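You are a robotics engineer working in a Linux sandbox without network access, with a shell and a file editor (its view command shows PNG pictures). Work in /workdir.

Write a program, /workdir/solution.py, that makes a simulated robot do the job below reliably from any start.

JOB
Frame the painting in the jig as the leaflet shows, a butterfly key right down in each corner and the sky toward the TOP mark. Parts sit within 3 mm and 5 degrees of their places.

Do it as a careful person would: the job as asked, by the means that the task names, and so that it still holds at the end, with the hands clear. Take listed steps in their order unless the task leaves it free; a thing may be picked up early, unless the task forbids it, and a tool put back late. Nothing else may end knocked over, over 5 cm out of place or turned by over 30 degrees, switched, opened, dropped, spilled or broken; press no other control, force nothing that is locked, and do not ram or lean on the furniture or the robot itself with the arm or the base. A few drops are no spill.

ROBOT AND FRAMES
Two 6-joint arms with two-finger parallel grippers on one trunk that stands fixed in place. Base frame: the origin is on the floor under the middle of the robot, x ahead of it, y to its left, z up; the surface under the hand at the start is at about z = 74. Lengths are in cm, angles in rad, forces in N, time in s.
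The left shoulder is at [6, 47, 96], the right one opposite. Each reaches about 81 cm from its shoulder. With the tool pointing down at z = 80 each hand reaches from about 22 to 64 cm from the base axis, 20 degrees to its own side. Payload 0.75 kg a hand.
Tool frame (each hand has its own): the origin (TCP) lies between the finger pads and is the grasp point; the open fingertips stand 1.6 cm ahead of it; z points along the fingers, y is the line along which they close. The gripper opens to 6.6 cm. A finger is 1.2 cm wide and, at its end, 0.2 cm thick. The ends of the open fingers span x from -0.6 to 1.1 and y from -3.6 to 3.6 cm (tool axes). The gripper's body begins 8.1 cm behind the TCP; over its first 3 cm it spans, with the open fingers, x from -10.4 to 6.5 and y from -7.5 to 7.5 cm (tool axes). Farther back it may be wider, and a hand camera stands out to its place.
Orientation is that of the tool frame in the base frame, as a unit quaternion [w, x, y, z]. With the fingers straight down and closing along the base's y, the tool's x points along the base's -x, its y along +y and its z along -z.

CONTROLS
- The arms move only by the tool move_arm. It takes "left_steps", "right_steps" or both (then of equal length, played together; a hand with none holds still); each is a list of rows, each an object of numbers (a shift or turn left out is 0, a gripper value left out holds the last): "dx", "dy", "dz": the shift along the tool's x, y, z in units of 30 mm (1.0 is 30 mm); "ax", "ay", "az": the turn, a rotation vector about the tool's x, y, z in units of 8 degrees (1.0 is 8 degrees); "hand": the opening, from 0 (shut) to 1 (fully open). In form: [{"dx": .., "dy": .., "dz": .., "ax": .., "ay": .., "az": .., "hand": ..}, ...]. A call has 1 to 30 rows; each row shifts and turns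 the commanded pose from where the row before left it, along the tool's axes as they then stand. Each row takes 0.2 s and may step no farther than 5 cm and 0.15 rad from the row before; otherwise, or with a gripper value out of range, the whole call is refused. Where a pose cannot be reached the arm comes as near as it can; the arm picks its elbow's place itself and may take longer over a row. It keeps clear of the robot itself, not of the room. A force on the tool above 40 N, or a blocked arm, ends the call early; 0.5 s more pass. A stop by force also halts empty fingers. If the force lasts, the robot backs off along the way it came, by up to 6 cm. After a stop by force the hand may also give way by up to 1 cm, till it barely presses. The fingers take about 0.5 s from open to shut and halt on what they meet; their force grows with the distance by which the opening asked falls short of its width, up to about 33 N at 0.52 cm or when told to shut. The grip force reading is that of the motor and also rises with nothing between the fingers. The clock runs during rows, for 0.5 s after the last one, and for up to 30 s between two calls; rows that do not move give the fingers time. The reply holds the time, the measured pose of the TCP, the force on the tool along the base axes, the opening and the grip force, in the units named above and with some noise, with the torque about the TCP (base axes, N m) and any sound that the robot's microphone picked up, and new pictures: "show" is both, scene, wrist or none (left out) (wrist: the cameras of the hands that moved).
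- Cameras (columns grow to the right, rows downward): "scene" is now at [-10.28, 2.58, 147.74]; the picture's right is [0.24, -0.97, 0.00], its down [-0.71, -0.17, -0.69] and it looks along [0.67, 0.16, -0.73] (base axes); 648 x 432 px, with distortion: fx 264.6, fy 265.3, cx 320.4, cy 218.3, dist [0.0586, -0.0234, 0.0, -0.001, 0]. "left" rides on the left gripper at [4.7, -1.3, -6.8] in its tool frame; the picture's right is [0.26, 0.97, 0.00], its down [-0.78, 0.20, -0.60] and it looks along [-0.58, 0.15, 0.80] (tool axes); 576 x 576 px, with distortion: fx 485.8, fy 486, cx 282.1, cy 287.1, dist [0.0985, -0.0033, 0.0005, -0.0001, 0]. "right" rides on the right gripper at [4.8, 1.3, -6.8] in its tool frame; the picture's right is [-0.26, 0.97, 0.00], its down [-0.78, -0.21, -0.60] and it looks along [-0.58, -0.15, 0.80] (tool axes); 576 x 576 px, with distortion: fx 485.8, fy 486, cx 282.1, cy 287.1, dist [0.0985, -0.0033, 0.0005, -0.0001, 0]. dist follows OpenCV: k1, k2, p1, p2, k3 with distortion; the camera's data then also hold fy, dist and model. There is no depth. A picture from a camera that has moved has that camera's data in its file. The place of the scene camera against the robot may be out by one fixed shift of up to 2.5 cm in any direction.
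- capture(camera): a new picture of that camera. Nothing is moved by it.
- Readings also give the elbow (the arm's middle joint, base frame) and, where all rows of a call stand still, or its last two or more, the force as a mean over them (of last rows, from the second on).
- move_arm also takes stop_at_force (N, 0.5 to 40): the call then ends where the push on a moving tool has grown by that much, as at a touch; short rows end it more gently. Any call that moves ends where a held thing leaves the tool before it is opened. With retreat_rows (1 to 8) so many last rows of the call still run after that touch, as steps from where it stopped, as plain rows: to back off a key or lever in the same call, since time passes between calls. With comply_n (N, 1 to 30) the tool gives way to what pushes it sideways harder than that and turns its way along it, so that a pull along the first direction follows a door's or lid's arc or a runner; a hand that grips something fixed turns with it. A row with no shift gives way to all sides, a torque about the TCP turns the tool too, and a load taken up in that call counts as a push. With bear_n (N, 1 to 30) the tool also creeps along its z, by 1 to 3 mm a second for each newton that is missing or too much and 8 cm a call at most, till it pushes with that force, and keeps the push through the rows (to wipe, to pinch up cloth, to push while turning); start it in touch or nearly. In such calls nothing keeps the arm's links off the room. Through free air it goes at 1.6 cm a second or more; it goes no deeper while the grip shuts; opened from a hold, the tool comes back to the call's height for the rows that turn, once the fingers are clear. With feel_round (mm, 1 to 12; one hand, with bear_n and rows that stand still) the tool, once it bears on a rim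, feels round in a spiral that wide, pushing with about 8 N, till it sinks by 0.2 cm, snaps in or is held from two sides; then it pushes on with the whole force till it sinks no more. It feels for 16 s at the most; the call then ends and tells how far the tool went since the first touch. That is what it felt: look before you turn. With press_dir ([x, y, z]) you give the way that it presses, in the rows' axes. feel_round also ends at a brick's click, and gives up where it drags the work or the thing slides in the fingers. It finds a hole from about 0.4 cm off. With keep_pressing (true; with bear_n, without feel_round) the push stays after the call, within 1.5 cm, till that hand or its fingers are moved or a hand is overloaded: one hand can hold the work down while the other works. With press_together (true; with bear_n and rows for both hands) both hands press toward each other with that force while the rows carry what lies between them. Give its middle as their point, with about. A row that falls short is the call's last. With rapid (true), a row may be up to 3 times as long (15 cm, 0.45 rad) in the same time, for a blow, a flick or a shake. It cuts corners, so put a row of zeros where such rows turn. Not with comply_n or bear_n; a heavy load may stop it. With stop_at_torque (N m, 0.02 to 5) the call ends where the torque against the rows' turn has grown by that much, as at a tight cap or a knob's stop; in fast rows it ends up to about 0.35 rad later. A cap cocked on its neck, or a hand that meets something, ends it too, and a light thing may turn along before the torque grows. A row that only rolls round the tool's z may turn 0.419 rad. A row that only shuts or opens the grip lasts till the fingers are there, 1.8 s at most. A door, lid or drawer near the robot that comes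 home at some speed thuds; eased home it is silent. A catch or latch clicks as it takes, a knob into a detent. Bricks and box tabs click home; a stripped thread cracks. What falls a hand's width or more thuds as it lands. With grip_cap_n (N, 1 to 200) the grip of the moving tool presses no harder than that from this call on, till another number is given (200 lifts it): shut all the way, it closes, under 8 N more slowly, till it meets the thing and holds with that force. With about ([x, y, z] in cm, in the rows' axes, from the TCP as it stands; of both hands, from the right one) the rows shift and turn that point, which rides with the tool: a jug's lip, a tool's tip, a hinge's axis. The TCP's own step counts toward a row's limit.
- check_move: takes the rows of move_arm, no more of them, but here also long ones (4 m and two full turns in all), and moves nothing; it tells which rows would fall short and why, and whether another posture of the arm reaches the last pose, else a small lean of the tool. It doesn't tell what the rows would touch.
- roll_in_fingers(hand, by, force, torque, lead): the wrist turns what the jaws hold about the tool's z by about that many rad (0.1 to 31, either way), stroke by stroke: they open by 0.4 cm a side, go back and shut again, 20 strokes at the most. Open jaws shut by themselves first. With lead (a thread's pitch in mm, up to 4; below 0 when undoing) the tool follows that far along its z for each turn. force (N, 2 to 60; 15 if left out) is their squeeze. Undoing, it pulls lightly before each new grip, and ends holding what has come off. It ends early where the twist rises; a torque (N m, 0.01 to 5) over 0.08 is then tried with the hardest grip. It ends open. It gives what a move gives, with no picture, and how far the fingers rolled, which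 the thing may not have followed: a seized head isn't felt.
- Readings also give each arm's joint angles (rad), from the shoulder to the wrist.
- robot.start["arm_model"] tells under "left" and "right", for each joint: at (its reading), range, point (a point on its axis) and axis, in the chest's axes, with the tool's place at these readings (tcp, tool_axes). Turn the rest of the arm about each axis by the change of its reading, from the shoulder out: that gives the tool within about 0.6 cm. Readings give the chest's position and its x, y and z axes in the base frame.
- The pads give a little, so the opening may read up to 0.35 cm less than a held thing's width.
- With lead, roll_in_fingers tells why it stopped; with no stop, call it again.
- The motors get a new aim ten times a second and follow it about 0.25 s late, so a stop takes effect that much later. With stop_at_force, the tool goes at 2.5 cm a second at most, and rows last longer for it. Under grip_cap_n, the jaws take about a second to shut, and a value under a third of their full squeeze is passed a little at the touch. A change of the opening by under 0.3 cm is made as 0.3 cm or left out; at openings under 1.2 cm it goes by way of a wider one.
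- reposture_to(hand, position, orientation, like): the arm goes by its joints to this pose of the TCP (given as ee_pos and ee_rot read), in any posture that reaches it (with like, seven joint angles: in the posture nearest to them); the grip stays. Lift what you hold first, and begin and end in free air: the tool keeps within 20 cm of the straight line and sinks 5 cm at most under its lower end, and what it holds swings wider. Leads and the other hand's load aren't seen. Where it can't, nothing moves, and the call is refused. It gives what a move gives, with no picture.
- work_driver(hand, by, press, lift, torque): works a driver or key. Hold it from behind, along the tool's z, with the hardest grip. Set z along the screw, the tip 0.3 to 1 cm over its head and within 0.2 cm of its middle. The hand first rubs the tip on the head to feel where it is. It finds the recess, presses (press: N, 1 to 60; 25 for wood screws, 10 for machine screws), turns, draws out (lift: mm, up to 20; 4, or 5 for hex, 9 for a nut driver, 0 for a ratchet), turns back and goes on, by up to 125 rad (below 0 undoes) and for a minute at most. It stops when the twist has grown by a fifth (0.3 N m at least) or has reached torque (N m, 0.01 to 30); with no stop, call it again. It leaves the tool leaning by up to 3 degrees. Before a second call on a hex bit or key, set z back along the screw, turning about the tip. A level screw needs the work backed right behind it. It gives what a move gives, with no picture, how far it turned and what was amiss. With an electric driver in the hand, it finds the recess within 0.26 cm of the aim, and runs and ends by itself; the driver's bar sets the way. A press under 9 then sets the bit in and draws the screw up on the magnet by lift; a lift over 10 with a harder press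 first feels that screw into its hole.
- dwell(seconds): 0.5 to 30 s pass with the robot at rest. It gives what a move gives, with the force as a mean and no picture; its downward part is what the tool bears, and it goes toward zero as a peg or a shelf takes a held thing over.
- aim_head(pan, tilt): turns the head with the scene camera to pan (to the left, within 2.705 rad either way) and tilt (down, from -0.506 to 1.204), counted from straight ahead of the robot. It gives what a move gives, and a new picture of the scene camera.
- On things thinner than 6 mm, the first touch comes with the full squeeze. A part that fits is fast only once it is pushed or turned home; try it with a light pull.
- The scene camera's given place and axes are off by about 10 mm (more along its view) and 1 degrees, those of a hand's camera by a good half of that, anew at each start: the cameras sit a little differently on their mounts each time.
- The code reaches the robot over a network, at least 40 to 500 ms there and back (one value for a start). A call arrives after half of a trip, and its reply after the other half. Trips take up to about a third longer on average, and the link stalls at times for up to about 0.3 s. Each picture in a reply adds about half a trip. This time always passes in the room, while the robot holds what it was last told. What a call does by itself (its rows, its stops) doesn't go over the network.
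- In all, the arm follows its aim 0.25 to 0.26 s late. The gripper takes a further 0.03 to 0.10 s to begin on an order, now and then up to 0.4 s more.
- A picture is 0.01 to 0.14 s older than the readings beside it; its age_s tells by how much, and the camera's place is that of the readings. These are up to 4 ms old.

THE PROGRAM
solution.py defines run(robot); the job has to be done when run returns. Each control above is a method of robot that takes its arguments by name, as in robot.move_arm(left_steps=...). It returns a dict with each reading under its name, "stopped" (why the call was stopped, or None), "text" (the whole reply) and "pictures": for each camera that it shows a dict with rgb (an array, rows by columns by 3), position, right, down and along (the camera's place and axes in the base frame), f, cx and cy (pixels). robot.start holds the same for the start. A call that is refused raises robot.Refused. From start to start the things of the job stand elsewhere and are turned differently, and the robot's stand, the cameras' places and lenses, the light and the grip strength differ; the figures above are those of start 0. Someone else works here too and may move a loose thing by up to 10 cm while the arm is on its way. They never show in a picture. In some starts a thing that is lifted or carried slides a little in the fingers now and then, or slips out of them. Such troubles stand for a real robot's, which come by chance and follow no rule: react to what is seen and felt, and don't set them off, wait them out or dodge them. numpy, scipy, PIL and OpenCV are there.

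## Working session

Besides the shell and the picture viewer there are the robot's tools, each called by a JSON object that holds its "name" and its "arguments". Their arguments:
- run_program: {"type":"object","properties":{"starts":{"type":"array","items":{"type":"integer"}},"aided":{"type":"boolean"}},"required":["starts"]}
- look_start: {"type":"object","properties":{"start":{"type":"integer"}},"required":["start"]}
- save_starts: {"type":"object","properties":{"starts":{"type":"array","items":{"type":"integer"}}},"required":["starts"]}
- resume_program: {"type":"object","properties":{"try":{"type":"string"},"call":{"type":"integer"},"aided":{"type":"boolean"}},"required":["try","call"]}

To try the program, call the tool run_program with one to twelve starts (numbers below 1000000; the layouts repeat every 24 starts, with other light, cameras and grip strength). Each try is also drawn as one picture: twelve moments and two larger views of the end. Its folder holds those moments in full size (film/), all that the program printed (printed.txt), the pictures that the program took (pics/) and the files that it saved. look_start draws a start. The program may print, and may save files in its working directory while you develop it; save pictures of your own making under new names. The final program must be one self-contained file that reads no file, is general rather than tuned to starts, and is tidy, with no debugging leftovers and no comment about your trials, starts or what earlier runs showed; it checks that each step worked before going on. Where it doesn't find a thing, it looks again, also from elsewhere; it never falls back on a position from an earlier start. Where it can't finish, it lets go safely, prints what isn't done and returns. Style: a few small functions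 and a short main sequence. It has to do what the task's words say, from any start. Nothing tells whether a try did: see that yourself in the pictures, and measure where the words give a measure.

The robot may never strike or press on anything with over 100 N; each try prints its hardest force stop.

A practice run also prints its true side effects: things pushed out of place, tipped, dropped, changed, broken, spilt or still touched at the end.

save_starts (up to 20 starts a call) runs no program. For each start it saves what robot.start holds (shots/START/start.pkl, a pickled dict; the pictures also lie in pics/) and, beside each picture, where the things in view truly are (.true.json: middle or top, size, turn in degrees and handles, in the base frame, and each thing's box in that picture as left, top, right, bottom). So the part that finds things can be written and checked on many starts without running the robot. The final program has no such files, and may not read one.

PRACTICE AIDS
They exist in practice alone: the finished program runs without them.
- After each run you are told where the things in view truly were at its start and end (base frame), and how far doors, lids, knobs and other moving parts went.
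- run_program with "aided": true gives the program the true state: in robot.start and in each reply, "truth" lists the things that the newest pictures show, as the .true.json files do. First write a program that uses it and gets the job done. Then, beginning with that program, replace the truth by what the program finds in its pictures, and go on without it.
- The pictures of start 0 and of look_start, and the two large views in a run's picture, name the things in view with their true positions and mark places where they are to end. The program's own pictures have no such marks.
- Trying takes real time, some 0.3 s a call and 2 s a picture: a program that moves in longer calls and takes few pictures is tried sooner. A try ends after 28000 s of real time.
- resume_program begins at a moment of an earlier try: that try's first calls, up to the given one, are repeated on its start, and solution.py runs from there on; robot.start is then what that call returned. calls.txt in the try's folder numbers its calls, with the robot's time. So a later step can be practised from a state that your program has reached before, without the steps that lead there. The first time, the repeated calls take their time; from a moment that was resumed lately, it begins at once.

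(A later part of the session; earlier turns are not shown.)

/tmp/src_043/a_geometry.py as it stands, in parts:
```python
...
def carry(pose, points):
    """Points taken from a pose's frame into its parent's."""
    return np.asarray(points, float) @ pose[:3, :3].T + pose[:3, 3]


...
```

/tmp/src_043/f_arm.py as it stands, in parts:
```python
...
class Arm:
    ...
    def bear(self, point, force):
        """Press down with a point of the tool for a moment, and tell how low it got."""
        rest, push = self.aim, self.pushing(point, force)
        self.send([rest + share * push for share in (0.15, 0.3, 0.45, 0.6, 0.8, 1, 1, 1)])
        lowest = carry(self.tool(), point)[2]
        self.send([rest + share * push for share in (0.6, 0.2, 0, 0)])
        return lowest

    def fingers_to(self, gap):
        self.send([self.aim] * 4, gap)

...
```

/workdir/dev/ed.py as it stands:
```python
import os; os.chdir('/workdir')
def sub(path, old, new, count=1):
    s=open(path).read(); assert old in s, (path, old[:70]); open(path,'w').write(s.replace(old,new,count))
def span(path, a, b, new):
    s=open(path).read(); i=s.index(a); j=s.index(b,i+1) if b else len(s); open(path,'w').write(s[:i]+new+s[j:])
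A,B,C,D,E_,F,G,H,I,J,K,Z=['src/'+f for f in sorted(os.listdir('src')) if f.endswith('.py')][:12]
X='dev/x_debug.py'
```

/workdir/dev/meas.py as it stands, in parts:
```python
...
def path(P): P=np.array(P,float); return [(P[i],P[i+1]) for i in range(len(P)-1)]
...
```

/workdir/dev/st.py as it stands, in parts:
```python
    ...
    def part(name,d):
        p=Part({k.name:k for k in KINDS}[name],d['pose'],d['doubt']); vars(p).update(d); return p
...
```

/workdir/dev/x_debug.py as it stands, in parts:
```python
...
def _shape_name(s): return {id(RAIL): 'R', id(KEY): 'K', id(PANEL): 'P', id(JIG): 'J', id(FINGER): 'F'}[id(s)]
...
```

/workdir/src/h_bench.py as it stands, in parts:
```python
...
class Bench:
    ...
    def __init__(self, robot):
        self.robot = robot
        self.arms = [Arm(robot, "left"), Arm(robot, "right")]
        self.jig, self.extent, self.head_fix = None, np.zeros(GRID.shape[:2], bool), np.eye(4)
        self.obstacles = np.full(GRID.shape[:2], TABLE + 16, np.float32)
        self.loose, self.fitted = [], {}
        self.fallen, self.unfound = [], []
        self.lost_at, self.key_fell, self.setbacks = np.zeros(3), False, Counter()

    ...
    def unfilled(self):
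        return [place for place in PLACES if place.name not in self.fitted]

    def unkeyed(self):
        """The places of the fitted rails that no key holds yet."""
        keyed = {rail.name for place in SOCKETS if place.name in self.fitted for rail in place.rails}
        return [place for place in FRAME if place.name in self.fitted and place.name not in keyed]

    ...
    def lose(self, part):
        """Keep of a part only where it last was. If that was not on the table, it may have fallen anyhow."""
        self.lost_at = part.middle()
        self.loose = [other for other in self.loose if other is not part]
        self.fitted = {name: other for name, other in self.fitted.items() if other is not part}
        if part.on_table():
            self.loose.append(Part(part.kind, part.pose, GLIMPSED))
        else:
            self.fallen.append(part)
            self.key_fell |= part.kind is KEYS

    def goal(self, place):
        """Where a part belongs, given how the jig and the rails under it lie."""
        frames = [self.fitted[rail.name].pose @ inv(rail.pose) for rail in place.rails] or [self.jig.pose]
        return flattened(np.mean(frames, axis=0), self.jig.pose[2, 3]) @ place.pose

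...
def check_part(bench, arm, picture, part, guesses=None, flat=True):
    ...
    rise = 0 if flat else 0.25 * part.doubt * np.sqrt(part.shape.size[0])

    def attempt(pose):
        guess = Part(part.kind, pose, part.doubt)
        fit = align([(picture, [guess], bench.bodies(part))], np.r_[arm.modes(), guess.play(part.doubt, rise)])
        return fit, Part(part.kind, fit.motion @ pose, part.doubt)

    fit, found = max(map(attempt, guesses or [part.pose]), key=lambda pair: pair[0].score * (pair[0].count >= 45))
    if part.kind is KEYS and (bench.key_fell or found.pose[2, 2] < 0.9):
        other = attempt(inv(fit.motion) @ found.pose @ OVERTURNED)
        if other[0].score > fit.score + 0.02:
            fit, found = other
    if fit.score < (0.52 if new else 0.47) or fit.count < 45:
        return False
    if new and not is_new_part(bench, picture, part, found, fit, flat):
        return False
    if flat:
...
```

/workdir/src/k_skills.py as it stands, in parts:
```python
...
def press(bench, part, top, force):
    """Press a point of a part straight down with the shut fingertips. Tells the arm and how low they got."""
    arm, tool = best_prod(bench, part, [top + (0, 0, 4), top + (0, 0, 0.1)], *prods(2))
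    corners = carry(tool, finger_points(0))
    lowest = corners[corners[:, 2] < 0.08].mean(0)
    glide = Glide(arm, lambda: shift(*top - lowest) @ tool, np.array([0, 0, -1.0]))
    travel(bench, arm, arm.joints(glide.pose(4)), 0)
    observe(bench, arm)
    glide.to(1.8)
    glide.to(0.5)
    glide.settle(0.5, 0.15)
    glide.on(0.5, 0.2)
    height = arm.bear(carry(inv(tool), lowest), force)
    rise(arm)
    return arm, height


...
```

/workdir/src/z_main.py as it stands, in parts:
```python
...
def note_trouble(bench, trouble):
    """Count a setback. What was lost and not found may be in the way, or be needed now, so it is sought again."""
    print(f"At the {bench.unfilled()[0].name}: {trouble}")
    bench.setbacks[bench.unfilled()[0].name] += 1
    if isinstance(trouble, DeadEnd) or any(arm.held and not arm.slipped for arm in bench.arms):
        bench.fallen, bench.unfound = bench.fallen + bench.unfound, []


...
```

```bash
cd /workdir && cat src/f_arm.py; cat dev/x_debug.py; cat dev/x_drop.py; cat dev/st.py; cat dev/t_fall3.py
```

```text
# ---------------------------------------------------------------- the arms

OPEN = 6.6
DROOP = np.array([0, 2.3, 2.7, 8, 7, 0]) * 1e-3       # rad that a joint gives for each N m of weight
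STICK = np.array([3.5, 13, 9, 3.8, 3.3, 6.3]) * 1e-3  # rad by which friction holds a joint back
BRISK = np.array([3, 9, 9, 4, 7, 4]) * 1e-3           # rad for each cm at which a joint turns steadily
RUN_UP = 2.5
STIFFNESS = np.array([100, 245, 250, 48, 110, 20])    # N m for each rad
USUAL_WEIGHT = np.array([0, 8.5, 4, 0, 0, 0])
# What the readings miss, by its usual size: each joint's zero, its give under weight, the shoulder's
# place, the tool's place on the wrist, and a part for each joint that passes with the posture.
ZERO, GIVE, SHOULDER, WRIST, PASSING = slice(6), slice(6, 12), slice(12, 15), slice(15, 21), slice(21, 27)
ERRORS = np.r_[np.full(6, 1.6 * DEG), np.array([0, 0.15, 0.4, 1, 1, 0]) * DEG, 2.5, 2.5, 0.3,
               np.full(3, 0.15), np.full(3, 0.3 * DEG), np.array([0.08, 0.08, 0.1, 0.2, 0.2, 0.2]) * DEG]


class Trouble(Exception):
    """A step did not work out."""


class DeadEnd(Trouble):
    """Trouble that a new try is unlikely to mend."""


class Arm:
    """One arm with its camera. It learns from pictures where its tool truly is."""

    def __init__(self, robot, side):
        self.robot, self.side, self.sign = robot, side, 1 if side == "left" else -1
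        self.error, self.doubt = np.zeros(len(ERRORS)), np.diag(ERRORS ** 2)
        reply = robot.dwell(seconds=0.5)
        self.q = self.angles(reply)
        self.read(reply)
        self.aim = self.q - DROOP * weight_torques(self.sign, self.q)
        self.heading = np.zeros(6)
        self.mount = self.given_mount = inv(forward(self.sign, self.q)) @ self.capture().pose
        self.held = self.grip = self.taken = None
        self.slipped = False

    def angles(self, reply):
        """The joint readings, which are coarse, refined by the reading of the tool's pose."""
        q, pose = np.delete(reply[self.side + "_joint angles"], 2), shift(*reply[self.side + "_ee_pos"])
        pose[:3, :3] = Rotation.from_quat(np.roll(reply[self.side + "_ee_rot"], -1)).as_matrix()
        weights = np.repeat([0.06, 1], 3)
        slopes = jacobian(self.sign, q) * weights[:, None]
        return q + np.linalg.solve(slopes.T @ slopes + np.eye(6),
                                   slopes.T @ (weights * between(forward(self.sign, q), pose)))

    def read(self, reply):
        self.track(self.angles(reply))
        self.gap = reply[self.side + "_finger_gap"]

    def track(self, q):
        keep = np.ones(len(ERRORS))
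        keep[PASSING] = np.exp(-norm(q - self.q) / 0.4 - 0.03)
        self.error = self.error * keep
        self.doubt = self.doubt * np.outer(keep, keep) + np.diag((1 - keep ** 2) * ERRORS ** 2)
        self.q = q

    # ---- where the tool truly is

    def tool(self, q=None, error=None):
        q, e = self.q if q is None else q, self.error if error is None else error
        q = q + e[ZERO] + e[PASSING] + e[GIVE] * (weight_torques(self.sign, q) - USUAL_WEIGHT)
        return shift(*e[SHOULDER]) @ forward(self.sign, q) @ screw(e[WRIST])

    def rough_tools(self, q):
        e = self.error
        return shift(*e[SHOULDER]) @ forward(self.sign, q + e[ZERO]) @ screw(e[WRIST])

    def rough_joints(self, tools):
        e = self.error
        return inverse(self.sign, shift(*-e[SHOULDER]) @ tools @ inv(screw(e[WRIST]))) - e[ZERO]

    def joints(self, tool):
        """The readings at which the tool truly has a pose."""
        q = self.rough_joints(tool) - self.error[PASSING]
        if np.isfinite(q).all():
            q = q - self.error[GIVE] * (weight_torques(self.sign, q) - USUAL_WEIGHT)
        if not within_limits(q):
            raise Trouble(f"the {self.side} hand cannot reach there")
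        return q

    def sensitivity(self):
        """The tool's twist about the base origin for each of the errors."""
        tool = self.tool()
        steps = [twist_of(tool, self.tool(error=self.error + 1e-5 * e)) for e in np.eye(len(ERRORS))]
        return np.array(steps).T * 1e5

    def modes(self):
        """Twists by which the tool may be off."""
        slopes, floor = self.sensitivity(), wobble(self.tool(), 0.05, 0.2 * DEG)
        return np.linalg.cholesky(2 * slopes @ self.doubt @ slopes.T + floor.T @ floor).T

    def learn(self, picture, fit, loose=STILL):
        """Take in a fit to this hand's picture. Along the loose modes the things may be off, not the hand."""
        weight = fit.weight / (1 + fit.count / 25)
        pull = loose @ weight
        weight = weight - pull.T @ np.linalg.solve(pull @ loose.T + np.eye(len(loose)), pull)
        slopes, tool = self.sensitivity(), self.tool()
        gain = self.doubt @ slopes.T @ np.linalg.solve(
            np.eye(6) + weight @ slopes @ self.doubt @ slopes.T, weight)
        self.error = self.error + gain @ twist_of(tool, inv(fit.motion) @ tool)
        self.doubt = self.doubt - gain @ slopes @ self.doubt
        self.doubt = (self.doubt + self.doubt.T) / 2
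        picture.pose = self.camera()

    def unsettle(self):
        """Trust less what the last pictures told, for things have not gone as they should."""
        self.doubt[PASSING, PASSING] += np.diag((2 * ERRORS[PASSING]) ** 2)

    def learn_height(self, point, height):
        """Take in how high a point of the tool truly is."""
        x, y, z = carry(self.tool(), point)
        slopes = np.array([0, 0, 1, y, -x, 0]) @ self.sensitivity()
        gain = self.doubt @ slopes / (slopes @ self.doubt @ slopes + 0.04 ** 2)
        self.error, self.doubt = self.error + gain * (height - z), self.doubt - np.outer(gain, slopes @ self.doubt)

    # ---- moving

    def send(self, aims, gap=None):
        """Command these joint angles, one a row."""
        poses = forward(self.sign, np.array([self.aim, *aims]))
        rows = []
        for step in inv(poses[:-1]) @ poses[1:]:
            values = np.r_[step[:3, 3] / 3, Rotation.from_matrix(step[:3, :3]).as_rotvec() / (8 * DEG)]
            rows.append(dict(zip(("dx", "dy", "dz", "ax", "ay", "az"), values.tolist())))
        if gap is not None:
            rows[0]["hand"] = float(np.clip(gap / OPEN, 0, 1))
        for first in range(0, len(rows), 30):
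            try:
                reply = self.robot.move_arm(**{self.side + "_steps": rows[first:first + 30]}, show="none")
            except self.robot.Refused as refusal:
                raise Trouble(f"a move was refused: {refusal}") from None
            self.read(reply)
            self.aim = aims[first:first + 30][-1]
            self.slipped = bool(self.held) and (self.gap < 0.4 or "left the tool" in reply["text"])
            if self.slipped or reply["stopped"] or "short by" in reply["text"]:
                self.regain()
                raise Trouble(f"the {self.held.kind.name} slipped out" if self.slipped else
                              f"the {self.side} arm was stopped: {reply['stopped'] or 'out of reach'}")

    def regain(self):
        """Make the commanded pose known again, where the arm stands."""
        self.aim, self.heading = self.q - DROOP * weight_torques(self.sign, self.q), np.zeros(6)
        pose = forward(self.sign, self.aim)
        try:
            self.read(self.robot.reposture_to(
                hand=self.side, position=pose[:3, 3].tolist(), like=np.insert(self.aim, 2, 0).tolist(),
                orientation=np.roll(Rotation.from_matrix(pose[:3, :3]).as_quat(), 1).tolist()))
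        except self.robot.Refused:
            pass

    def follow(self, waypoints, stride=4.0, gap=None):
        """Go through joint readings in rows of `stride` cm, leading each joint by its droop and friction."""
        aims, last = [self.aim], self.q
        for q in waypoints:
            self.heading = np.where(np.abs(q - last) > 0.002, np.sign(q - last), self.heading)
            lead = self.heading * STICK - DROOP * weight_torques(self.sign, q)
            aims += spaced(self.sign, aims[-1], last + lead, 4.0)
            aims += spaced(self.sign, aims[-1], q + lead, stride)
            last = q
        self.send(aims[1:] + aims[-1:], gap)

    def slide(self, tool, stride=1.0, gap=None):
        """Take the tool to a pose in a roughly straight line."""
        start = self.tool()
        twist = between(start, tool)
        count = 1 + int(norm(twist[:3]) / 2)
        self.follow([self.joints(screw(twist * (i + 1) / count, start[:3, 3]) @ start) for i in range(count)],
                    stride, gap)

    def pushing(self, point, force):
        """How far to aim beyond a touch so that a point of the tool presses straight down."""
        return -0.01 * force * jacobian(self.sign, self.q, point)[2] / STIFFNESS

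    def bear(self, point, force):
        """Press down with a point of the tool for a moment, and tell how low it got."""
        rest, push = self.aim, self.pushing(point, force)
        self.send([rest + share * push for share in (0.15, 0.3, 0.45, 0.6, 0.8, 1, 1, 1)])
        lowest = carry(self.tool(), point)[2]
        self.send([rest + share * push for share in (0.6, 0.2, 0, 0)])
        return lowest

    def fingers_to(self, gap):
        self.send([self.aim] * 4, gap)

    def capture(self):
        return Picture(self.robot.capture(camera=self.side)["pictures"][self.side])

    def look(self):
        """A picture from this hand."""
        picture = self.capture()
        self.track(inverse(self.sign, picture.pose @ inv(self.given_mount)))
        picture.pose = self.camera()
        return picture

    def camera(self):
        return self.tool() @ self.mount

    def find_mount(self):
        """Measure how the camera sits on the gripper, from the fingers that it shows."""
        for gaps in ((3.5, OPEN), (2.5, 5, OPEN), (4.2, OPEN)):
            jobs = []
            for gap in gaps:
                self.fingers_to(gap)
                picture = self.look()
                picture.pose = self.mount
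                jobs.append((picture, fingers(np.eye(4), self.gap), []))
            fit = align(jobs, wobble(self.mount, 0.55, 0.5 * DEG))
            if fit.score > 0.6:
                break
        self.mount = inv(fit.motion) @ self.mount


class Glide:
    """A straight run of the fingertips to a pose, during which every joint keeps turning its own way.

    Friction then holds each joint back by the same amount every time, and that amount is learnt and led.
    `goal` is a function that gives the tool's pose at the end, by the newest knowledge.
    `blocked` grows with each stop in a row at which the tool stays too high; above 1, something holds it up.
    """

    def __init__(self, arm, goal, way):
        q, spins = arm.joints(goal()), RANDOM.normal(size=(4000, 3)) * 0.5 * DEG
        twists = np.c_[np.tile(way / norm(way), (len(spins), 1)), spins]
        rates = np.linalg.solve(jacobian(arm.sign, q, TIP), twists.T).T
        costs = 3 * (np.maximum(1 - np.abs(rates) / BRISK, 0) ** 2).sum(1) + norm(spins / DEG, axis=1) ** 2
        best = (costs + 9 * ~within_limits(q - 6 * rates, 0.03)).argmin()
        self.arm, self.goal, self.twist, self.ways = arm, goal, twists[best], np.sign(rates[best])
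        self.lead, self.gain, self.blocked = self.ways * STICK, 1.0, 0

    def pose(self, short):
        """The tool's pose so far short of the goal."""
        goal = self.goal()
        return screw(-self.twist * np.repeat([short, min(short, 4.5)], 3), carry(goal, TIP)) @ goal

    def aim_for(self, q):
        return q + self.lead - DROOP * weight_torques(self.arm.sign, q)

    def to(self, short, gap=None):
        """Stop so far short of the goal, after backing off for a run-up if there is no room for one."""
        arm, q = self.arm, self.arm.joints(self.pose(short))
        if ((q - arm.q) * self.ways / BRISK).min() < 0.3:
            back = arm.joints(self.pose(short + RUN_UP))
            arm.follow([back], 1.5)
        else:
            back = arm.q
        aims = spaced(arm.sign, arm.aim, self.aim_for(back), 4.0)
        self.run(aims + spaced(arm.sign, aims[-1], self.aim_for(q), 0.7), gap)
        above = self.miss(short)[1]
        self.blocked = self.blocked + min(above / 0.9, 0.6) if above > 0.25 else 0
        if self.blocked <= 1:
            self.lead = self.lead + self.gain * (q - arm.q)
            self.gain = max(0.5, 0.85 * self.gain)

    def settle(self, short, slack):
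        """Repeat a stop until the fingertips are near enough to their line."""
        for attempt in range(5):
            if self.miss(short)[0] < slack + 0.02 * attempt:
                break
            self.to(short)

    def on(self, short, beyond=0.0, force=0.0):
        """Go on from a stop to the goal, or aim beyond it. With a force, press down on the way."""
        arm = self.arm
        end = self.pose(self.miss(short)[1] / self.twist[2] - beyond)
        step = arm.joints(end) - arm.joints(self.pose(short))
        if force:
            push = arm.pushing(TIP, force)
            self.run([arm.aim + way * step + share * push for way, share in (
                (0.2, 0), (0.4, 0), (0.45, 0.1), (0.45, 0.2), (0.45, 0.35), (0.45, 0.5), (0.45, 0.7),
                (0.45, 1), (0.45, 1), (0.45, 1), (0.7, 0.7), (1, 0.3), (1, 0))])
        else:
            self.run(spaced(arm.sign, arm.aim, arm.aim + step, 0.25))

    def run(self, aims, gap=None):
        self.arm.heading = self.ways
        self.arm.send(aims + aims[-1:] * 2, gap)

    def miss(self, short, points=TIP[None]):
        """How far, at worst, some points of the tool are beside where they should be, and how far above."""
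        off = carry(self.arm.tool(), points) - carry(self.pose(short), points)
        above = off[:, 2].mean()
        off -= above * self.twist[:3] / self.twist[2]
        return norm(off[:, :2], axis=1).max(), above


def twist_of(start, end):
    """The twist about the base origin that takes one pose to another near it."""
    step = between(start, end)
    return np.r_[step[:3] - np.cross(step[3:], start[:3, 3]), step[3:]]


def spaced(sign, start, end, stride):
    """Joint angles from start (left out) to end, close enough to each other for one row."""
    poses = forward(sign, start + np.outer(np.linspace(0, 1, 21), end - start))
    turns = Rotation.from_matrix(poses[:-1, :3, :3].transpose(0, 2, 1) @ poses[1:, :3, :3]).magnitude()
    count = 1 + int(20 * max(norm(np.diff(poses[:, :3, 3], axis=0), axis=1).max() / stride, turns.max() / 0.135))
    return list(start + np.outer(np.arange(1, count + 1) / count, end - start))


# ---- debugging hooks (never part of the final program)
import pickle, time, traceback, sys, os
np.set_printoptions(precision=2, suppress=True, linewidth=200)
_LOG = open('log.txt', 'w'); _N = {'call': 0, 'pic': 0, 'depth': 0}; _ST = {}; _FITS = []; _PICS = []
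def dbg(*a):
    print('  ' * _N['depth'] + '[%d]' % _N['call'], *a, file=_LOG, flush=True)
def _pl(P): return '(%.2f %.2f %.2f y%.1f t%.1f)' % (*P[:3, 3], yaw_of(P) / DEG, np.arccos(np.clip(P[2, 2], -1, 1)) / DEG)
class _Robot:
    def __init__(s, r): s._r = r; s.start = r.start; s.Refused = r.Refused
    def __getattr__(s, n):
        f = getattr(s._r, n)
        def g(**k):
            _N['call'] += 1; r = f(**k); _ST['reply'] = r if 'clock' in r else _ST.get('reply', {})
            if r.get('stopped') or 'short by' in r['text']: dbg('STOP', r.get('stopped'), [l for l in r['text'].split('\n') if 'stops so' in l or 'short by' in l or 'sound' in l], r.get('left_finger_gap'), r.get('right_finger_gap'))
            elif 'sound' in r['text'] or 'heard' in r['text']: dbg('SOUND', [l for l in r['text'].split('\n') if 'sound' in l or 'heard' in l])
            if r.get('pictures'): _N['pic'] = _N['call']; _PICS.append(_N['call']); _ST['truth'] = r.get('truth')
            return r
        return g
_QUIET = []
def _wrap(name, before=None, after=None, owner=None):
    f = getattr(owner, name) if owner else globals()[name]
    def g(*a, **k):
        if before: dbg(name, before(*a, **k))
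        _N['depth'] += 1
        try: r = f(*a, **k)
        except Trouble as e:
            if e is not _ST.get('e'): _ST['e'] = e; dbg('TROUBLE', e)
            raise
        finally: _N['depth'] -= 1
        if after:
            t = after(r, *a, **k)
            if t is not None: dbg('=' + name, t)
        return r
    setattr(owner, name, g) if owner else globals().__setitem__(name, g)
def _shape_name(s): return {id(RAIL): 'R', id(KEY): 'K', id(PANEL): 'P', id(JIG): 'J', id(FINGER): 'F'}[id(s)]
def _after_align(fit, jobs, modes):
    pic, bodies, screens = jobs[0]; c = bodies[0].pose
    d = between(c, fit.motion @ c)
    _FITS.append((_N['pic'], pic.pose.copy(), _ST.get('gap'), [(_shape_name(b.shape), b.pose.copy()) for b in bodies],
                  [(_shape_name(b.shape), b.pose.copy()) for b in screens], modes, tuple(fit), np.packbits(pic.clear)))
    return '%s pic%d s%.2f n%d d%s r%s' % (''.join(_shape_name(b.shape) for b in bodies), _N['pic'], fit.score, fit.count, d[:3], (d[3:] / DEG).round(1))
_wrap('align', None, _after_align)
_wrap('spot', None, lambda r, pic, kind, *a, **k: kind.name + ' ' + ' '.join('%.2f@%.0f,%.0f,%.0f' % (s, *P[:2, 3], yaw_of(P) / DEG) for s, P in r))
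_wrap('bear', lambda arm, p, f: '%s %s' % (f, carry(arm.tool(), p)), lambda r, arm, p, f: '%.2f %s' % (r, carry(arm.tool(), p)), Arm); _wrap('learn_height', lambda arm, p, h: '%.2f' % (carry(arm.tool(), p)[2] - h), lambda r, arm, p, h: '%.2f F%s' % (carry(arm.tool(), p)[2] - h, _ST['reply'].get(arm.side + '_contact_force')), Arm)
def _gl(g, short):
    t, P = g.arm.tool(), g.pose(short)
    return '%s %.1f off %s %s F%s' % (g.arm.side[0], short, carry(t, TIP) - carry(P, TIP), (between(P, t)[3:] / DEG).round(1), np.round(_ST['reply'].get(g.arm.side + '_contact_force', 0)))
_wrap('to', None, lambda r, g, short, *a: _gl(g, short), Glide); _wrap('on', lambda g, short, *a, **k: _gl(g, short), lambda r, g, short, *a, **k: _gl(g, 0), Glide)
_wrap('fingers_to', None, lambda r, arm, g: '%.2f -> %.2f' % (g, arm.gap), Arm)
_wrap('route', None, lambda r, b, arm, q, *a: '%s q%s miss %s' % (arm.side[0], q, (1000 * (q - arm.q)).round()))
_wrap('inspect', lambda b, p, *a: np.array(p), lambda r, b, *a: ' '.join('%s%s%s' % (p.kind.name[0], '?' * (p.doubt > SEEN), p.pose[:2, 3].round(1)) for p in b.loose))
_wrap('survey', None, lambda r, b, *a: _pl(b.jig.pose) + ' '.join('%s%s%s' % (p.kind.name[0], '?' * (p.doubt > SEEN), p.pose[:2, 3].round(1)) for p in b.loose))
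_wrap('meet_jig', lambda b, arm: arm.side, lambda r, b, arm: '%s %s' % (arm.error[ZERO] / DEG, arm.error[SHOULDER]))
_wrap('pick', lambda b, arm, part, g: '%s %s %s tilt %.0f x %.1f w %.1f' % (arm.side, part.kind.name, _pl(part.pose), -np.arcsin(g.tool[2, 0]) / DEG, carry(g.tool, TIP)[0], g.width) + ' h %.1f' % (carry(part.pose @ g.tool, TIP)[2] - carry(part.pose, part.shape.corners)[:, 2].min()) + (' skew %s' % (g.skew / DEG).round() if g.skew.any() else ''))
_wrap('put', lambda b, arm, pl: '%s %s' % (pl.name, _pl(b.goal(pl))))
_wrap('let_go', lambda b, arm: _pl(in_hand(arm)[0].pose))
_wrap('press', lambda b, p, s, f: '%s %s' % (f, s)); _wrap('push_rail', lambda b, p, pl: _pl(p.pose))
def _tr(p): return [(t['centre'], t['yaw'], t['tilt']) for t in (_ST.get('truth') or []) if norm(np.array(t['centre']) - carry(p.pose, p.shape.points.mean(0))) < 5 and t['name'][-3:] == p.kind.name[-3:]]
_wrap('misfit', None, lambda r, b, p, pl: '%s off %s %s' % (np.array(r), _pl(inv(b.goal(pl)) @ p.pose), _tr(p)) if r[0] < 6 else None)
def _so(r, picture, body, others):
    colours = against_table(picture); w = colours[..., 0] - colours[..., 2]
    inside = picture.silhouette([body]) & picture.clear; around = picture.silhouette([body], 12) & ~picture.silhouette([body], 5) & picture.clear & ~picture.silhouette(others, 3)
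    return '%s in %.2f (%.2f) out %.2f' % (r, (w[inside] > .14).mean(), np.median(w[inside]), (w[around] > .14).mean())
_wrap('stands_out', None, _so)
def _lu(r, bench, arm, *a):
    tr = [(t['centre'], t['yaw'], t['tilt']) for t in (_ST.get('truth') or []) if norm(np.array(t['centre']) - carry(arm.tool(), TIP)) < 6 and t['name'][-3:] == arm.held.kind.name[-3:]]
    return '%s truth %s' % (_pl(in_hand(arm)[0].pose), tr)
_wrap('line_up', None, _lu)
_wrap('check_part', None, lambda r, b, arm, pic, p, *a, **k: '%s %s%s' % (r, _pl(p.pose), ' mid %s %s' % (p.middle(), _tr(p)) if not p.on_table() or p.pose[2, 2] < .9 else ''))
_wrap('is_new_part', None, lambda r, b, pic, p, found, fit, flat: '%s s%.2f n%d clear %.2f' % (r, fit.score, fit.count, clearance(found, b.known(p))))
def _ff(r, b, l): return '%s | truth %s' % (['%s mid %s' % (_pl(p.pose), p.middle()) for p in b.loose if p.doubt <= SEEN and norm(p.middle() - l.middle()) < 12 and p.kind is l.kind and (not p.on_table() or norm(p.middle() - l.middle()) < 9)], [(t['centre'], t['yaw'], t['tilt']) for t in (_ST.get('truth') or []) if norm(np.array(t['centre']) - l.middle()) < 9 and t['name'][-3:] == l.kind.name[-3:]])
_wrap('find_fallen', lambda b, l: (b.fallen.append(l), _dump(b, 'fallen'), b.fallen.pop(), '%s %s' % (l.kind.name, l.middle()))[3], _ff)
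_wrap('review', lambda b, pl: str([p.name for p in pl]))
def _dump(bench, tag):
    arms = [{k: v for k, v in vars(a).items() if k not in ('robot', 'held')} for a in bench.arms]
    part = lambda p: (p.kind.name, {k: v for k, v in vars(p).items() if k not in ('kind', 'shape')})
    st = dict(arms=arms, jig=bench.jig.pose, extent=np.packbits(bench.extent), obstacles=np.round((bench.obstacles - TABLE) * 5).astype(np.uint8),
              head_fix=bench.head_fix, loose=[part(p) for p in bench.loose], fitted={k: part(p) for k, p in bench.fitted.items()}, call=_N['call'], tag=tag,
              more=(bench.lost_at, [part(p) for p in bench.fallen], bench.key_fell))
    import zlib; open('state_%d.pkz' % _N['call'], 'wb').write(zlib.compress(pickle.dumps(st)))
def _restore(bench, st):
    def part(name, d):
        p = Part({k.name: k for k in KINDS}[name], d['pose'], d['doubt']); vars(p).update(d); return p
    for a, d in zip(bench.arms, st['arms']): vars(a).update(d)
    bench.jig = Body(JIG, st['jig']); bench.extent = np.unpackbits(st['extent']).reshape(GRID.shape[:2]) > 0
    bench.obstacles = (st['obstacles'] / 5 + TABLE).astype(np.float32); bench.head_fix = st['head_fix']
    bench.loose = [part(*p) for p in st['loose']]; bench.fitted = {k: part(*p) for k, p in st['fitted'].items()}
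    _N['call'] += st['call']
    if 'more' in st: bench.lost_at, f, bench.key_fell = st['more']; bench.fallen = [part(*p) for p in ([f] if isinstance(f, tuple) else f or [])]
_fill = fill_next
def fill_next(bench):
    name = bench.unfilled()[0].name
    if STOP_BEFORE and name.startswith(STOP_BEFORE): _dump(bench, name); dbg('#### STOP before', name); raise SystemError('debug stop')
    if not any(a.held for a in bench.arms): _dump(bench, name)
    dbg('#### fill', name, 't=%.0f real=%.0f' % (_ST.get('reply', {}).get('clock', 0), time.time() - _ST['t0']))
    if time.time() - _ST['t0'] > 4000: raise SystemError('debug time-out')
    try: _fill(bench)
    except ValueError: traceback.print_exc(file=_LOG); raise
_Bench, _bearings, _run = Bench, get_bearings, run
def get_bearings(bench):
    if RESUME is None: return _bearings(bench)
    import base64, zlib; _restore(bench, pickle.loads(zlib.decompress(base64.b64decode(RESUME))))
def run(robot):
    _ST['t0'] = time.time(); r = _Robot(robot)
    try: _run(r)
    except Exception: traceback.print_exc(file=sys.stdout); traceback.print_exc(file=_LOG)
    dbg('#### end t=%.0f real=%.0f' % (_ST.get('reply', {}).get('clock', 0), time.time() - _ST['t0']))
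    import zlib; open('fits.pkz', 'wb').write(zlib.compress(pickle.dumps((_FITS, _PICS))))
# ---- practice only: let parts go on purpose, to try out the recovery
_DROP = dict(at=None, n=0, rng=None)
_put0, _send0 = put, Arm.send
def put(bench, arm, place):
    if _DROP['rng'] is None: _DROP['rng'] = np.random.default_rng(int(abs(sum(bench.robot.start['left_ee_pos']) + sum(bench.robot.start['right_ee_pos'])) * 100))
    rng = _DROP['rng']
    if place.name != 'table' and _DROP.get(place.name, 0) < 1 and rng.random() < (0.7 if place.kind is KEYS else 0.4):
        _DROP['at'] = int(rng.choice([1, 1, 1, 2, 2, 3])); _DROP[place.name] = 1
    try: _put0(bench, arm, place)
    finally: _DROP['at'] = None
def _send(arm, aims, gap=None):
    if arm.held and _DROP['at'] is not None:
        _DROP['at'] -= 1
        if _DROP['at'] == 0:
            _DROP['at'] = None; k = max(1, int(len(aims) * _DROP['rng'].random() ** 0.5) - 2); held, arm.held = arm.held, None
            _send0(arm, aims[:k]); _send0(arm, (aims[k:k + 2] or aims[-1:]), min(arm.gap + 0.9, OPEN)); arm.held = held; arm.slipped = True
            dbg('INJECT', _pl(in_hand(arm)[0].pose)); raise Trouble('the %s was let slip' % held.kind.name)
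    _send0(arm, aims, gap)
Arm.send = _send
import sys; sys.path.insert(0,'/workdir/dev')
from lib import *
import zlib
def restore(run,call):
    st=pickle.loads(zlib.decompress(open(glob.glob('/workdir/runs/%s/state_%d.pkz'%(run,call))[0],'rb').read()))
    b=Bench.__new__(Bench); b.arms=[]
    def part(name,d):
        p=Part({k.name:k for k in KINDS}[name],d['pose'],d['doubt']); vars(p).update(d); return p
    for d in st['arms']:
        a=Arm.__new__(Arm); vars(a).update(d); a.held=None; b.arms.append(a)
    b.jig=Body(JIG,st['jig']); b.extent=np.unpackbits(st['extent']).reshape(GRID.shape[:2])>0
    b.obstacles=(st['obstacles']/5+TABLE).astype(np.float32); b.head_fix=st['head_fix']; b.lost_at,f,b.key_fell=st.get('more',(np.zeros(3),None,False)); b.fallen=[part(*p) for p in ([f] if isinstance(f,tuple) else f or [])]; b.setbacks=Counter(); b.unfound=[]
    b.loose=[part(*p) for p in st['loose']]; b.fitted={k:part(*p) for k,p in st['fitted'].items()}
    return b
def drawmap(b,without=None):
    h=b.room(without)[0]; im=cv2.applyColorMap(np.clip((h-TABLE)*12+40*(h>TABLE+.01),0,255).astype(np.uint8),cv2.COLORMAP_TURBO); im[~b.extent]//=2
    return cv2.resize(im[40:520,60:360].transpose(1,0,2)[::-1,::-1],None,fx=1.7,fy=1.7,interpolation=cv2.INTER_NEAREST)
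"""cache the pictures of searches for fallen rails, with the bench state"""
from st import *
from show import load, picture
import re
def cases():
    for run in sorted(glob.glob('/workdir/runs/0[34]*_start*')):
        run=os.path.basename(run); f='/workdir/runs/%s/log.txt'%run
        if not os.path.exists(f) or not os.path.exists(f[:-7]+'fits.pkz'): continue
        log=open(f).read()
        found=re.findall(r'\[(\d+)\] find_fallen rail \[([^\]]*)\].*?\[(\d+)\] (=find_fallen [^\n]*|####)',log,re.S)
        if not found: continue
        F,files=load(run)
        for c0,at,c1,res in found:
            if not os.path.exists('/workdir/runs/%s/state_%s.pkz'%(run,c0)): continue
            cs=[c for c in sorted(files) if int(c0)<c<=int(c1)]
            yield run,int(c0),[(c,files[c]) for c in cs],res
def prep(run,c0,f):
    b=restore(run,c0); pic=picture(f); arm=b.arms['right' in f]
    arm.track(inverse(arm.sign,pic.pose@inv(arm.given_mount))); pic.pose=arm.camera(); pic.blank(fingers(arm.tool(),OPEN))
    try: check_hand(b,arm,pic)
    except Trouble: pass
    return b,arm,pic
if __name__=='__main__':
    out=[]; ims=[]; names=[]
    for run,c0,pics,res in cases():
        b=restore(run,c0)
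        if not b.fallen or not pics or norm(b.fallen[-1].middle()[:2]-b.jig.pose[:2,3])>19: continue
        print(len(out),run,c0,[c for c,_ in pics],res.split('|')[0][13:130]); out.append((run,c0,pics))
        ims.append(cv2.resize(cv2.imread(pics[0][1]),(230,230))); names.append(len(out)-1)
    pickle.dump(out,open('railcases.pkl','wb')); montage(ims,6,'m.png',1.0,names)
```

```bash
cd /workdir && cat dev/show.py dev/lib.py dev/v.sh dev/lg.sh dev/build.py; python3 dev/show.py 043_start179 491 493 520 918 920 926 o=0 cols=3 s=0.7
```

```text
"""show.py RUN call [call...] [o=0] [c=halfsize] [s=scale] [cols=n] [w=which shape letter]: montage of pictures with the last fits drawn"""
import sys; sys.path.insert(0,'/workdir/dev')
from lib import *
import zlib
from PIL import Image
SH=dict(R=RAIL,K=KEY,P=PANEL,J=JIG,F=FINGER)
def load(name):
    run=sorted(glob.glob('/workdir/runs/'+name+'*'))[0]
    F,P=pickle.loads(zlib.decompress(open(run+'/fits.pkz','rb').read()))
    pics=sorted(glob.glob(run+'/pics/*.png'),key=lambda f:int(os.path.basename(f).split('_')[0]))[-len(P):]
    return F,dict(zip(P,pics))
def picture(f):
    d=json.load(open(f[:-4]+'.json')); d['rgb']=np.array(Image.open(f).convert('RGB')); return Picture(d)
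def bodies(l): return [Body(SH[n],p) for n,p in l]
if __name__=='__main__':
    opt=dict(a.split('=') for a in sys.argv[2:] if '=' in a); calls=[int(a) for a in sys.argv[2:] if '=' not in a]
    F,files=load(sys.argv[1]); ims=[]; s=float(opt.get('s',1))
    for c in calls:
        pic=picture(files[c]); fits=[f for f in F if f[0]==c]
        im=cv2.resize((255*(pic.rgb[...,::-1]/255.)**.75).astype(np.uint8),None,fx=s,fy=s,interpolation=cv2.INTER_CUBIC); mid=pic.size/2
        best={}
        for f in fits:
            key=(''.join(n for n,_ in f[3]),tuple((f[3][0][1][:2,3]/3).round()))
            if key not in best or f[6][1]>best[key][6][1]: best[key]=f
        for (names,_),f in best.items():
            pic.pose=f[1]; col={'J':(0,255,0),'R':(255,255,0),'K':(0,0,255),'P':(255,0,255),'F':(0,255,255)}[names[0]]
            if names[0]==opt.get('w'): mid=pic.project(carry(f[6][0]@f[3][0][1],SH[names[0]].points.mean(0)))
            if opt.get('o','1')!='0' and (opt.get('o','1')=='1' or names[0] in opt['o']): overlay(pic,bodies(f[3]),f[6][0],bodies(f[4]),s=s,im=im,col=col)
        if 'c' in opt:
            h=int(opt['c']); u,v=np.clip(mid,h,pic.size-h); im=im[int((v-h)*s):int((v+h)*s),int((u-h)*s):int((u+h)*s)]
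        ims.append(im)
    montage(ims,int(opt.get('cols',min(3,len(ims)))),'/workdir/dev/m.png',1.0,calls)
import glob,os,sys
_src=os.path.join(os.path.dirname(os.path.abspath(__file__)),'..','src')
for _f in sorted(glob.glob(_src+'/[a-y]_*.py')): exec(compile(open(_f).read(),_f,'exec'))
import pickle,time,json
from montage import montage
np.set_printoptions(precision=2,suppress=True,linewidth=190)
def read_pose(r,side):
    q=r[side+'_ee_rot']; M=shift(*r[side+'_ee_pos']); M[:3,:3]=Rotation.from_quat([*q[1:],q[0]]).as_matrix(); return M
def overlay(pic,bodies,motion=np.eye(4),screens=(),g=.7,s=1,im=None,col=(0,255,0)):
    if im is None:
        im=(255*(pic.rgb[...,::-1]/255.)**g).astype(np.uint8); im[~pic.clear]//=2
        if s!=1: im=cv2.resize(im,None,fx=s,fy=s,interpolation=cv2.INTER_CUBIC)
    o=Outline(pic,bodies,screens,motion)
    for u in pic.project(carry(motion,o.points)): cv2.circle(im,tuple(int(t) for t in ((u+.5)*s-.5)*16),9,col,-1,cv2.LINE_AA,4)
    return im
def tw(t): return np.r_[t[:3],t[3:]/DEG]
#!/bin/bash
# v.sh RUN from to [extra grep]: brief log
W=${W:-165}; /workdir/dev/lg.sh $1 $2 $3 | grep "####\|pick \|put \|STOP\|TROUBLE\|misfit\|push_rail\|SOUND\|INJECT\|find_fallen\|review\|press \|Error${4:+\|$4}" | sed 's/^ *//; s/  */ /g' | cut -c1-$W
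#!/bin/bash
# lg.sh RUN [from-call] [to-call] : compact log
f=$(ls -d /workdir/runs/$1* | head -1)/log.txt
awk -v a=${2:-0} -v b=${3:-99999} '{ if (match($0,/\[[0-9]+\]/)) n=substr($0,RSTART+1,RLENGTH-2)+0; if (n>=a && n<=b) print }' $f | cut -c1-${W:-150}
"""build.py [final] [stop=NAME] [resume=STATEFILE] [extra.py]: concatenates src modules (and the debug hooks) into solution.py"""
import glob,sys,os,base64
os.chdir('/workdir')
opt=dict((a.split('=',1)+[1])[:2] for a in sys.argv[1:])
s=''.join(open(f).read() for f in sorted(glob.glob('src/[a-z]_*.py'))).rstrip()+'\n'
if 'final' not in opt:
    blob=base64.b64encode(open(opt['resume'],'rb').read()) if 'resume' in opt else None
    s+='\n\nSTOP_BEFORE = %r\nRESUME = %r\n'%(opt.get('stop'),blob)+open('dev/x_debug.py').read()
    s+=''.join(open(f).read() for f in opt if f.endswith('.py'))
open('solution.py','w').write(s); compile(s,'solution.py','exec')
```

View /workdir/dev/m.png

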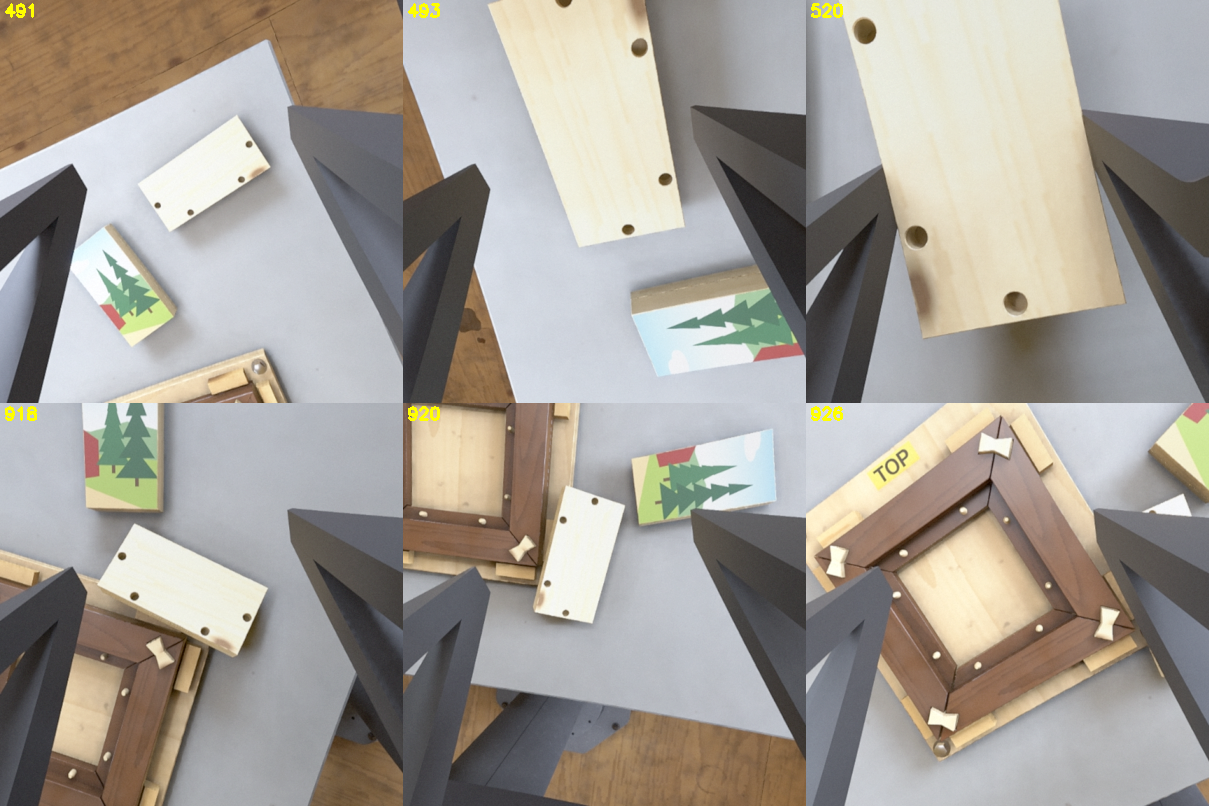

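```bash
cd /workdir && cat > /tmp/e1.py <<'EOF'
import sys; sys.path.insert(0,'/workdir/dev')
from ed import *
# ---- belief reset
sub(H,'''    def goal(self, place):''','''    def square_up(self):
        """Take keys and keyed rails to be right at their places, for the jig leaves them no other way to lie."""
        free = [place.name for place in self.unkeyed()]
        for place in FRAME + SOCKETS:
            if place.name in self.fitted and place.name not in free:
                self.fitted[place.name].pose = self.jig.pose @ place.pose

    def goal(self, place):''')
sub(Z,'''    bench.setbacks[bench.unfilled()[0].name] += 1
''','''    bench.setbacks[bench.unfilled()[0].name] += 1
    bench.square_up()
''')
sub(K,'''    height = arm.bear(carry(inv(tool), lowest), force)
''','''    height = arm.bear(carry(inv(tool), lowest), force)
    if arm.gap > 0.5:  # the fingers have caught something
        arm.fingers_to(arm.gap + 1.5)
''')
sub(H,"self.lost_at, self.key_fell, self.setbacks = np.zeros(3), False, Counter()","self.lost_at, self.falls, self.setbacks = np.zeros(3), Counter(), Counter()")
sub(H,"self.key_fell |= part.kind is KEYS","self.falls[part.shape] += 1")
sub(H,"(bench.key_fell or","(bench.falls[KEY] or")
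sub(X,"bench.key_fell))","{_shape_name(k): v for k, v in bench.falls.items()}))")
sub(X,"if 'more' in st: bench.lost_at, f, bench.key_fell = st['more']; bench.fallen = [part(*p) for p in ([f] if isinstance(f, tuple) else f or [])]",
"""if 'more' in st:
        bench.lost_at, f, falls = st['more']; bench.fallen = [part(*p) for p in ([f] if isinstance(f, tuple) else f or [])]
        bench.falls = Counter({dict(R=RAIL, K=KEY, P=PANEL)[k]: v for k, v in falls.items()} if isinstance(falls, dict) else [KEY] * falls + [p.shape for p in bench.fallen])""")
sub('dev/st.py',"b.lost_at,f,b.key_fell=","b.lost_at,f,falls=")
sub('dev/st.py',"    b.loose=","    b.falls=Counter({dict(R=RAIL,K=KEY,P=PANEL)[k]:v for k,v in falls.items()} if isinstance(falls,dict) else [KEY]*falls+[p.shape for p in b.fallen])\n    b.loose=")
EOF
python3 /tmp/e1.py; cat dev/railtrack.py; dev/v.sh 043_start179 470 500 "align\|spot\|check_part\|is_new" | head -50; ls runs | tail -5
```

```text
"""railtrack.py RUN [from] [to]: believed poses of the fitted rails (off their places, in the jig frame) over the calls"""
import sys; sys.path.insert(0,'/workdir/dev')
from show import *
F,files=load(sys.argv[1]); a,b=(int(v) for v in (sys.argv[2:]+['0','9999'][len(sys.argv)-2:])[:2]); last=None
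for f in F:
    names=''.join(n for n,_ in f[3])
    if names.startswith('JR') and a<=f[0]<=b:
        jig=f[3][0][1]; row=[]
        for place in FRAME:
            for n,p in f[3][1:]:
                if n=='R' and apart(p,jig@place.pose)<2:
                    d=inv(jig@place.pose)@p; row.append('%s[%5.2f %5.2f %4.1f]'%(place.name[0],d[0,3],d[1,3],yaw_of(d)/DEG))
        s=' '.join(row)
        if s!=last: print(f[0],names.count('K'),'s%.2f n%4d'%(f[6][1],f[6][2]),s)
        last=s
[471] =align JRRRRKKK pic471 s0.61 n1890 d[-0.03 -0.01 0.05] r[-0.1 0.1 -0. ]
[471] =align J pic471 s0.80 n472 d[-0.01 0.01 0.03] r[-0.1 0.1 0. ]
[471] =align R pic471 s0.87 n184 d[ 0.03 0.12 -0.03] r[ 0.1 -0.1 -0.4]
[471] =align R pic471 s0.76 n302 d[ 0.06 -0.07 -0.15] r[0.2 0. 0. ]
[471] =align R pic471 s0.77 n287 d[ 0.01 0. -0.09] r[ 0.2 -0. 0.1]
[471] =align R pic471 s0.80 n291 d[ 0. -0.08 0.03] r[-0. -0.1 0.2]
[471] =align R pic471 s0.76 n250 d[0.02 0.11 0. ] r[ 0. 0. -0.5]
[471] =align R pic471 s0.70 n406 d[-0.01 -0.02 0. ] r[ 0. 0. -0.]
[471] =align R pic471 s0.73 n396 d[-0.05 0.04 0. ] r[0. 0. 0.]
[471] =align R pic471 s0.80 n288 d[-0. -0.1 0. ] r[0. 0. 0.1]
[471] =align K pic471 s0.73 n153 d[-0.03 -0.03 0. ] r[0. 0. 0.1]
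[471] =align K pic471 s0.78 n152 d[-0.03 -0.03 0.07] r[-0.5 -0.6 0.1]
[471] =misfit [0.04 0. ] off (0.02 0.03 0.00 y0.1 t0.0) []
[471] #### fill barn panel t=1102 real=1407
[474] =align JRRRRKKKK pic474 s0.00 n0 d[0. 0. 0.] r[0. 0. 0.]
[474] =spot barn panel 0.70@37,-35,150 0.29@54,-23,-45 0.29@47,-25,-105 0.27@41,-32,75
[474] =align P pic474 s0.78 n173 d[ 0.41 0.65 -0.2 ] r[ 0.1 -0. -7.4]
[474] =is_new_part True s0.78 n173 clear -0.20
[474] =check_part True (37.50 -34.68 74.00 y142.6 t0.0)
[474] =spot spruce panel 0.59@49,-26,-90 0.22@54,-24,-30 0.21@44,-23,-150 0.07@33,-29,45
[474] =align P pic474 s0.73 n211 d[ 1.34 0.28 -0.16] r[-0.4 -0.1 14.4]
[474] =is_new_part True s0.73 n211 clear -0.20
[474] =check_part True (50.53 -25.33 74.00 y-75.6 t0.0)
[474] =spot rail 0.54@36,-33,-30 0.38@33,-34,-60 0.34@40,-38,0 0.33@35,-26,-150
[474] =spot key 0.45@32,-30,0 0.35@27,-30,0 0.31@48,-31,0 0.26@41,-33,0
[474] =align K pic474 s0.45 n38 d[ 0.46 -1.46 -0.01] r[-0.1 -0. 6.9]
[474] =align K pic474 s0.38 n36 d[ 0.44 -1.48 -0.01] r[ -0.1 -0. -20.3]
[474] =align K pic474 s0.75 n17 d[ 2.49 0.67 -0.03] r[ 0. -0.2 -7. ]
[474] =align K pic474 s0.36 n40 d[-0.15 -1.95 0. ] r[-0.1 0. -3. ]
[474] =align K pic474 s0.67 n24 d[ 2.66 1.47 -0.03] r[ 0.1 -0.2 9. ]
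[474] =align K pic474 s0.48 n22 d[ 3.29 0.73 -0.04] r[ 0. -0.2 -5. ]
[474] =align K pic474 s0.82 n14 d[ 3.53 1.43 -0.05] r[ 0.1 -0.2 -7.5]
[474] =align K pic474 s0.45 n13 d[ 0.3 -1.82 -0.01] r[-0.1 -0. 6. ]
[474] =align K pic474 s0.86 n18 d[ 2.26 0.29 -0.03] r[ 0. -0.2 7.7]
[474] =align K pic474 s0.30 n44 d[ 0.41 -1.36 -0.01] r[-0.1 -0. 6.6]
[474] =check_part False (31.90 -30.50 74.00 y0.0 t0.0)
[474] pick right barn panel (37.50 -34.68 74.00 y142.6 t0.0) tilt -35 x -0.9 w 5.8 h 1.4
[476] =align JRRRRKKKK pic476 s0.00 n0 d[0. 0. 0.] r[0. 0. 0.]
[476] =align P pic476 s0.85 n206 d[-0.01 0.07 -0.09] r[-0.2 -0.4 -0. ]
[476] =check_part True (37.47 -34.57 74.00 y142.6 t0.0)
[478] =align JRRRRKKKK pic478 s0.00 n0 d[0. 0. 0.] r[0. 0. 0.]
[478] =align P pic478 s0.86 n245 d[ 0.03 -0.01 -0.04] r[-0.2 -0.5 0.1]
[478] =check_part True (37.47 -34.56 74.00 y142.6 t0.0)
[482] put barn panel (50.27 0.93 76.00 y-0.0 t0.0)
[483] =align P pic483 s0.85 n242 d[ 0.1 0.04 -0.01] r[ 1. -0.2 0.4]
[483] =align JRRRRKKKK pic483 s0.00 n0 d[0. 0. 0.] r[0. 0. 0.]
[484] STOP stopped in row 6 (right hand): the held thing left the tool; the commanded pose is now the measured one [] 6.6 0.0
[485] TROUBLE the barn panel slipped out
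[485] #### fill barn panel t=1135 real=1434
[487] find_fallen barn panel [ 37.02 -34.26 86.36]
043_start176
043_start177
043_start178
043_start179
044_start178
```

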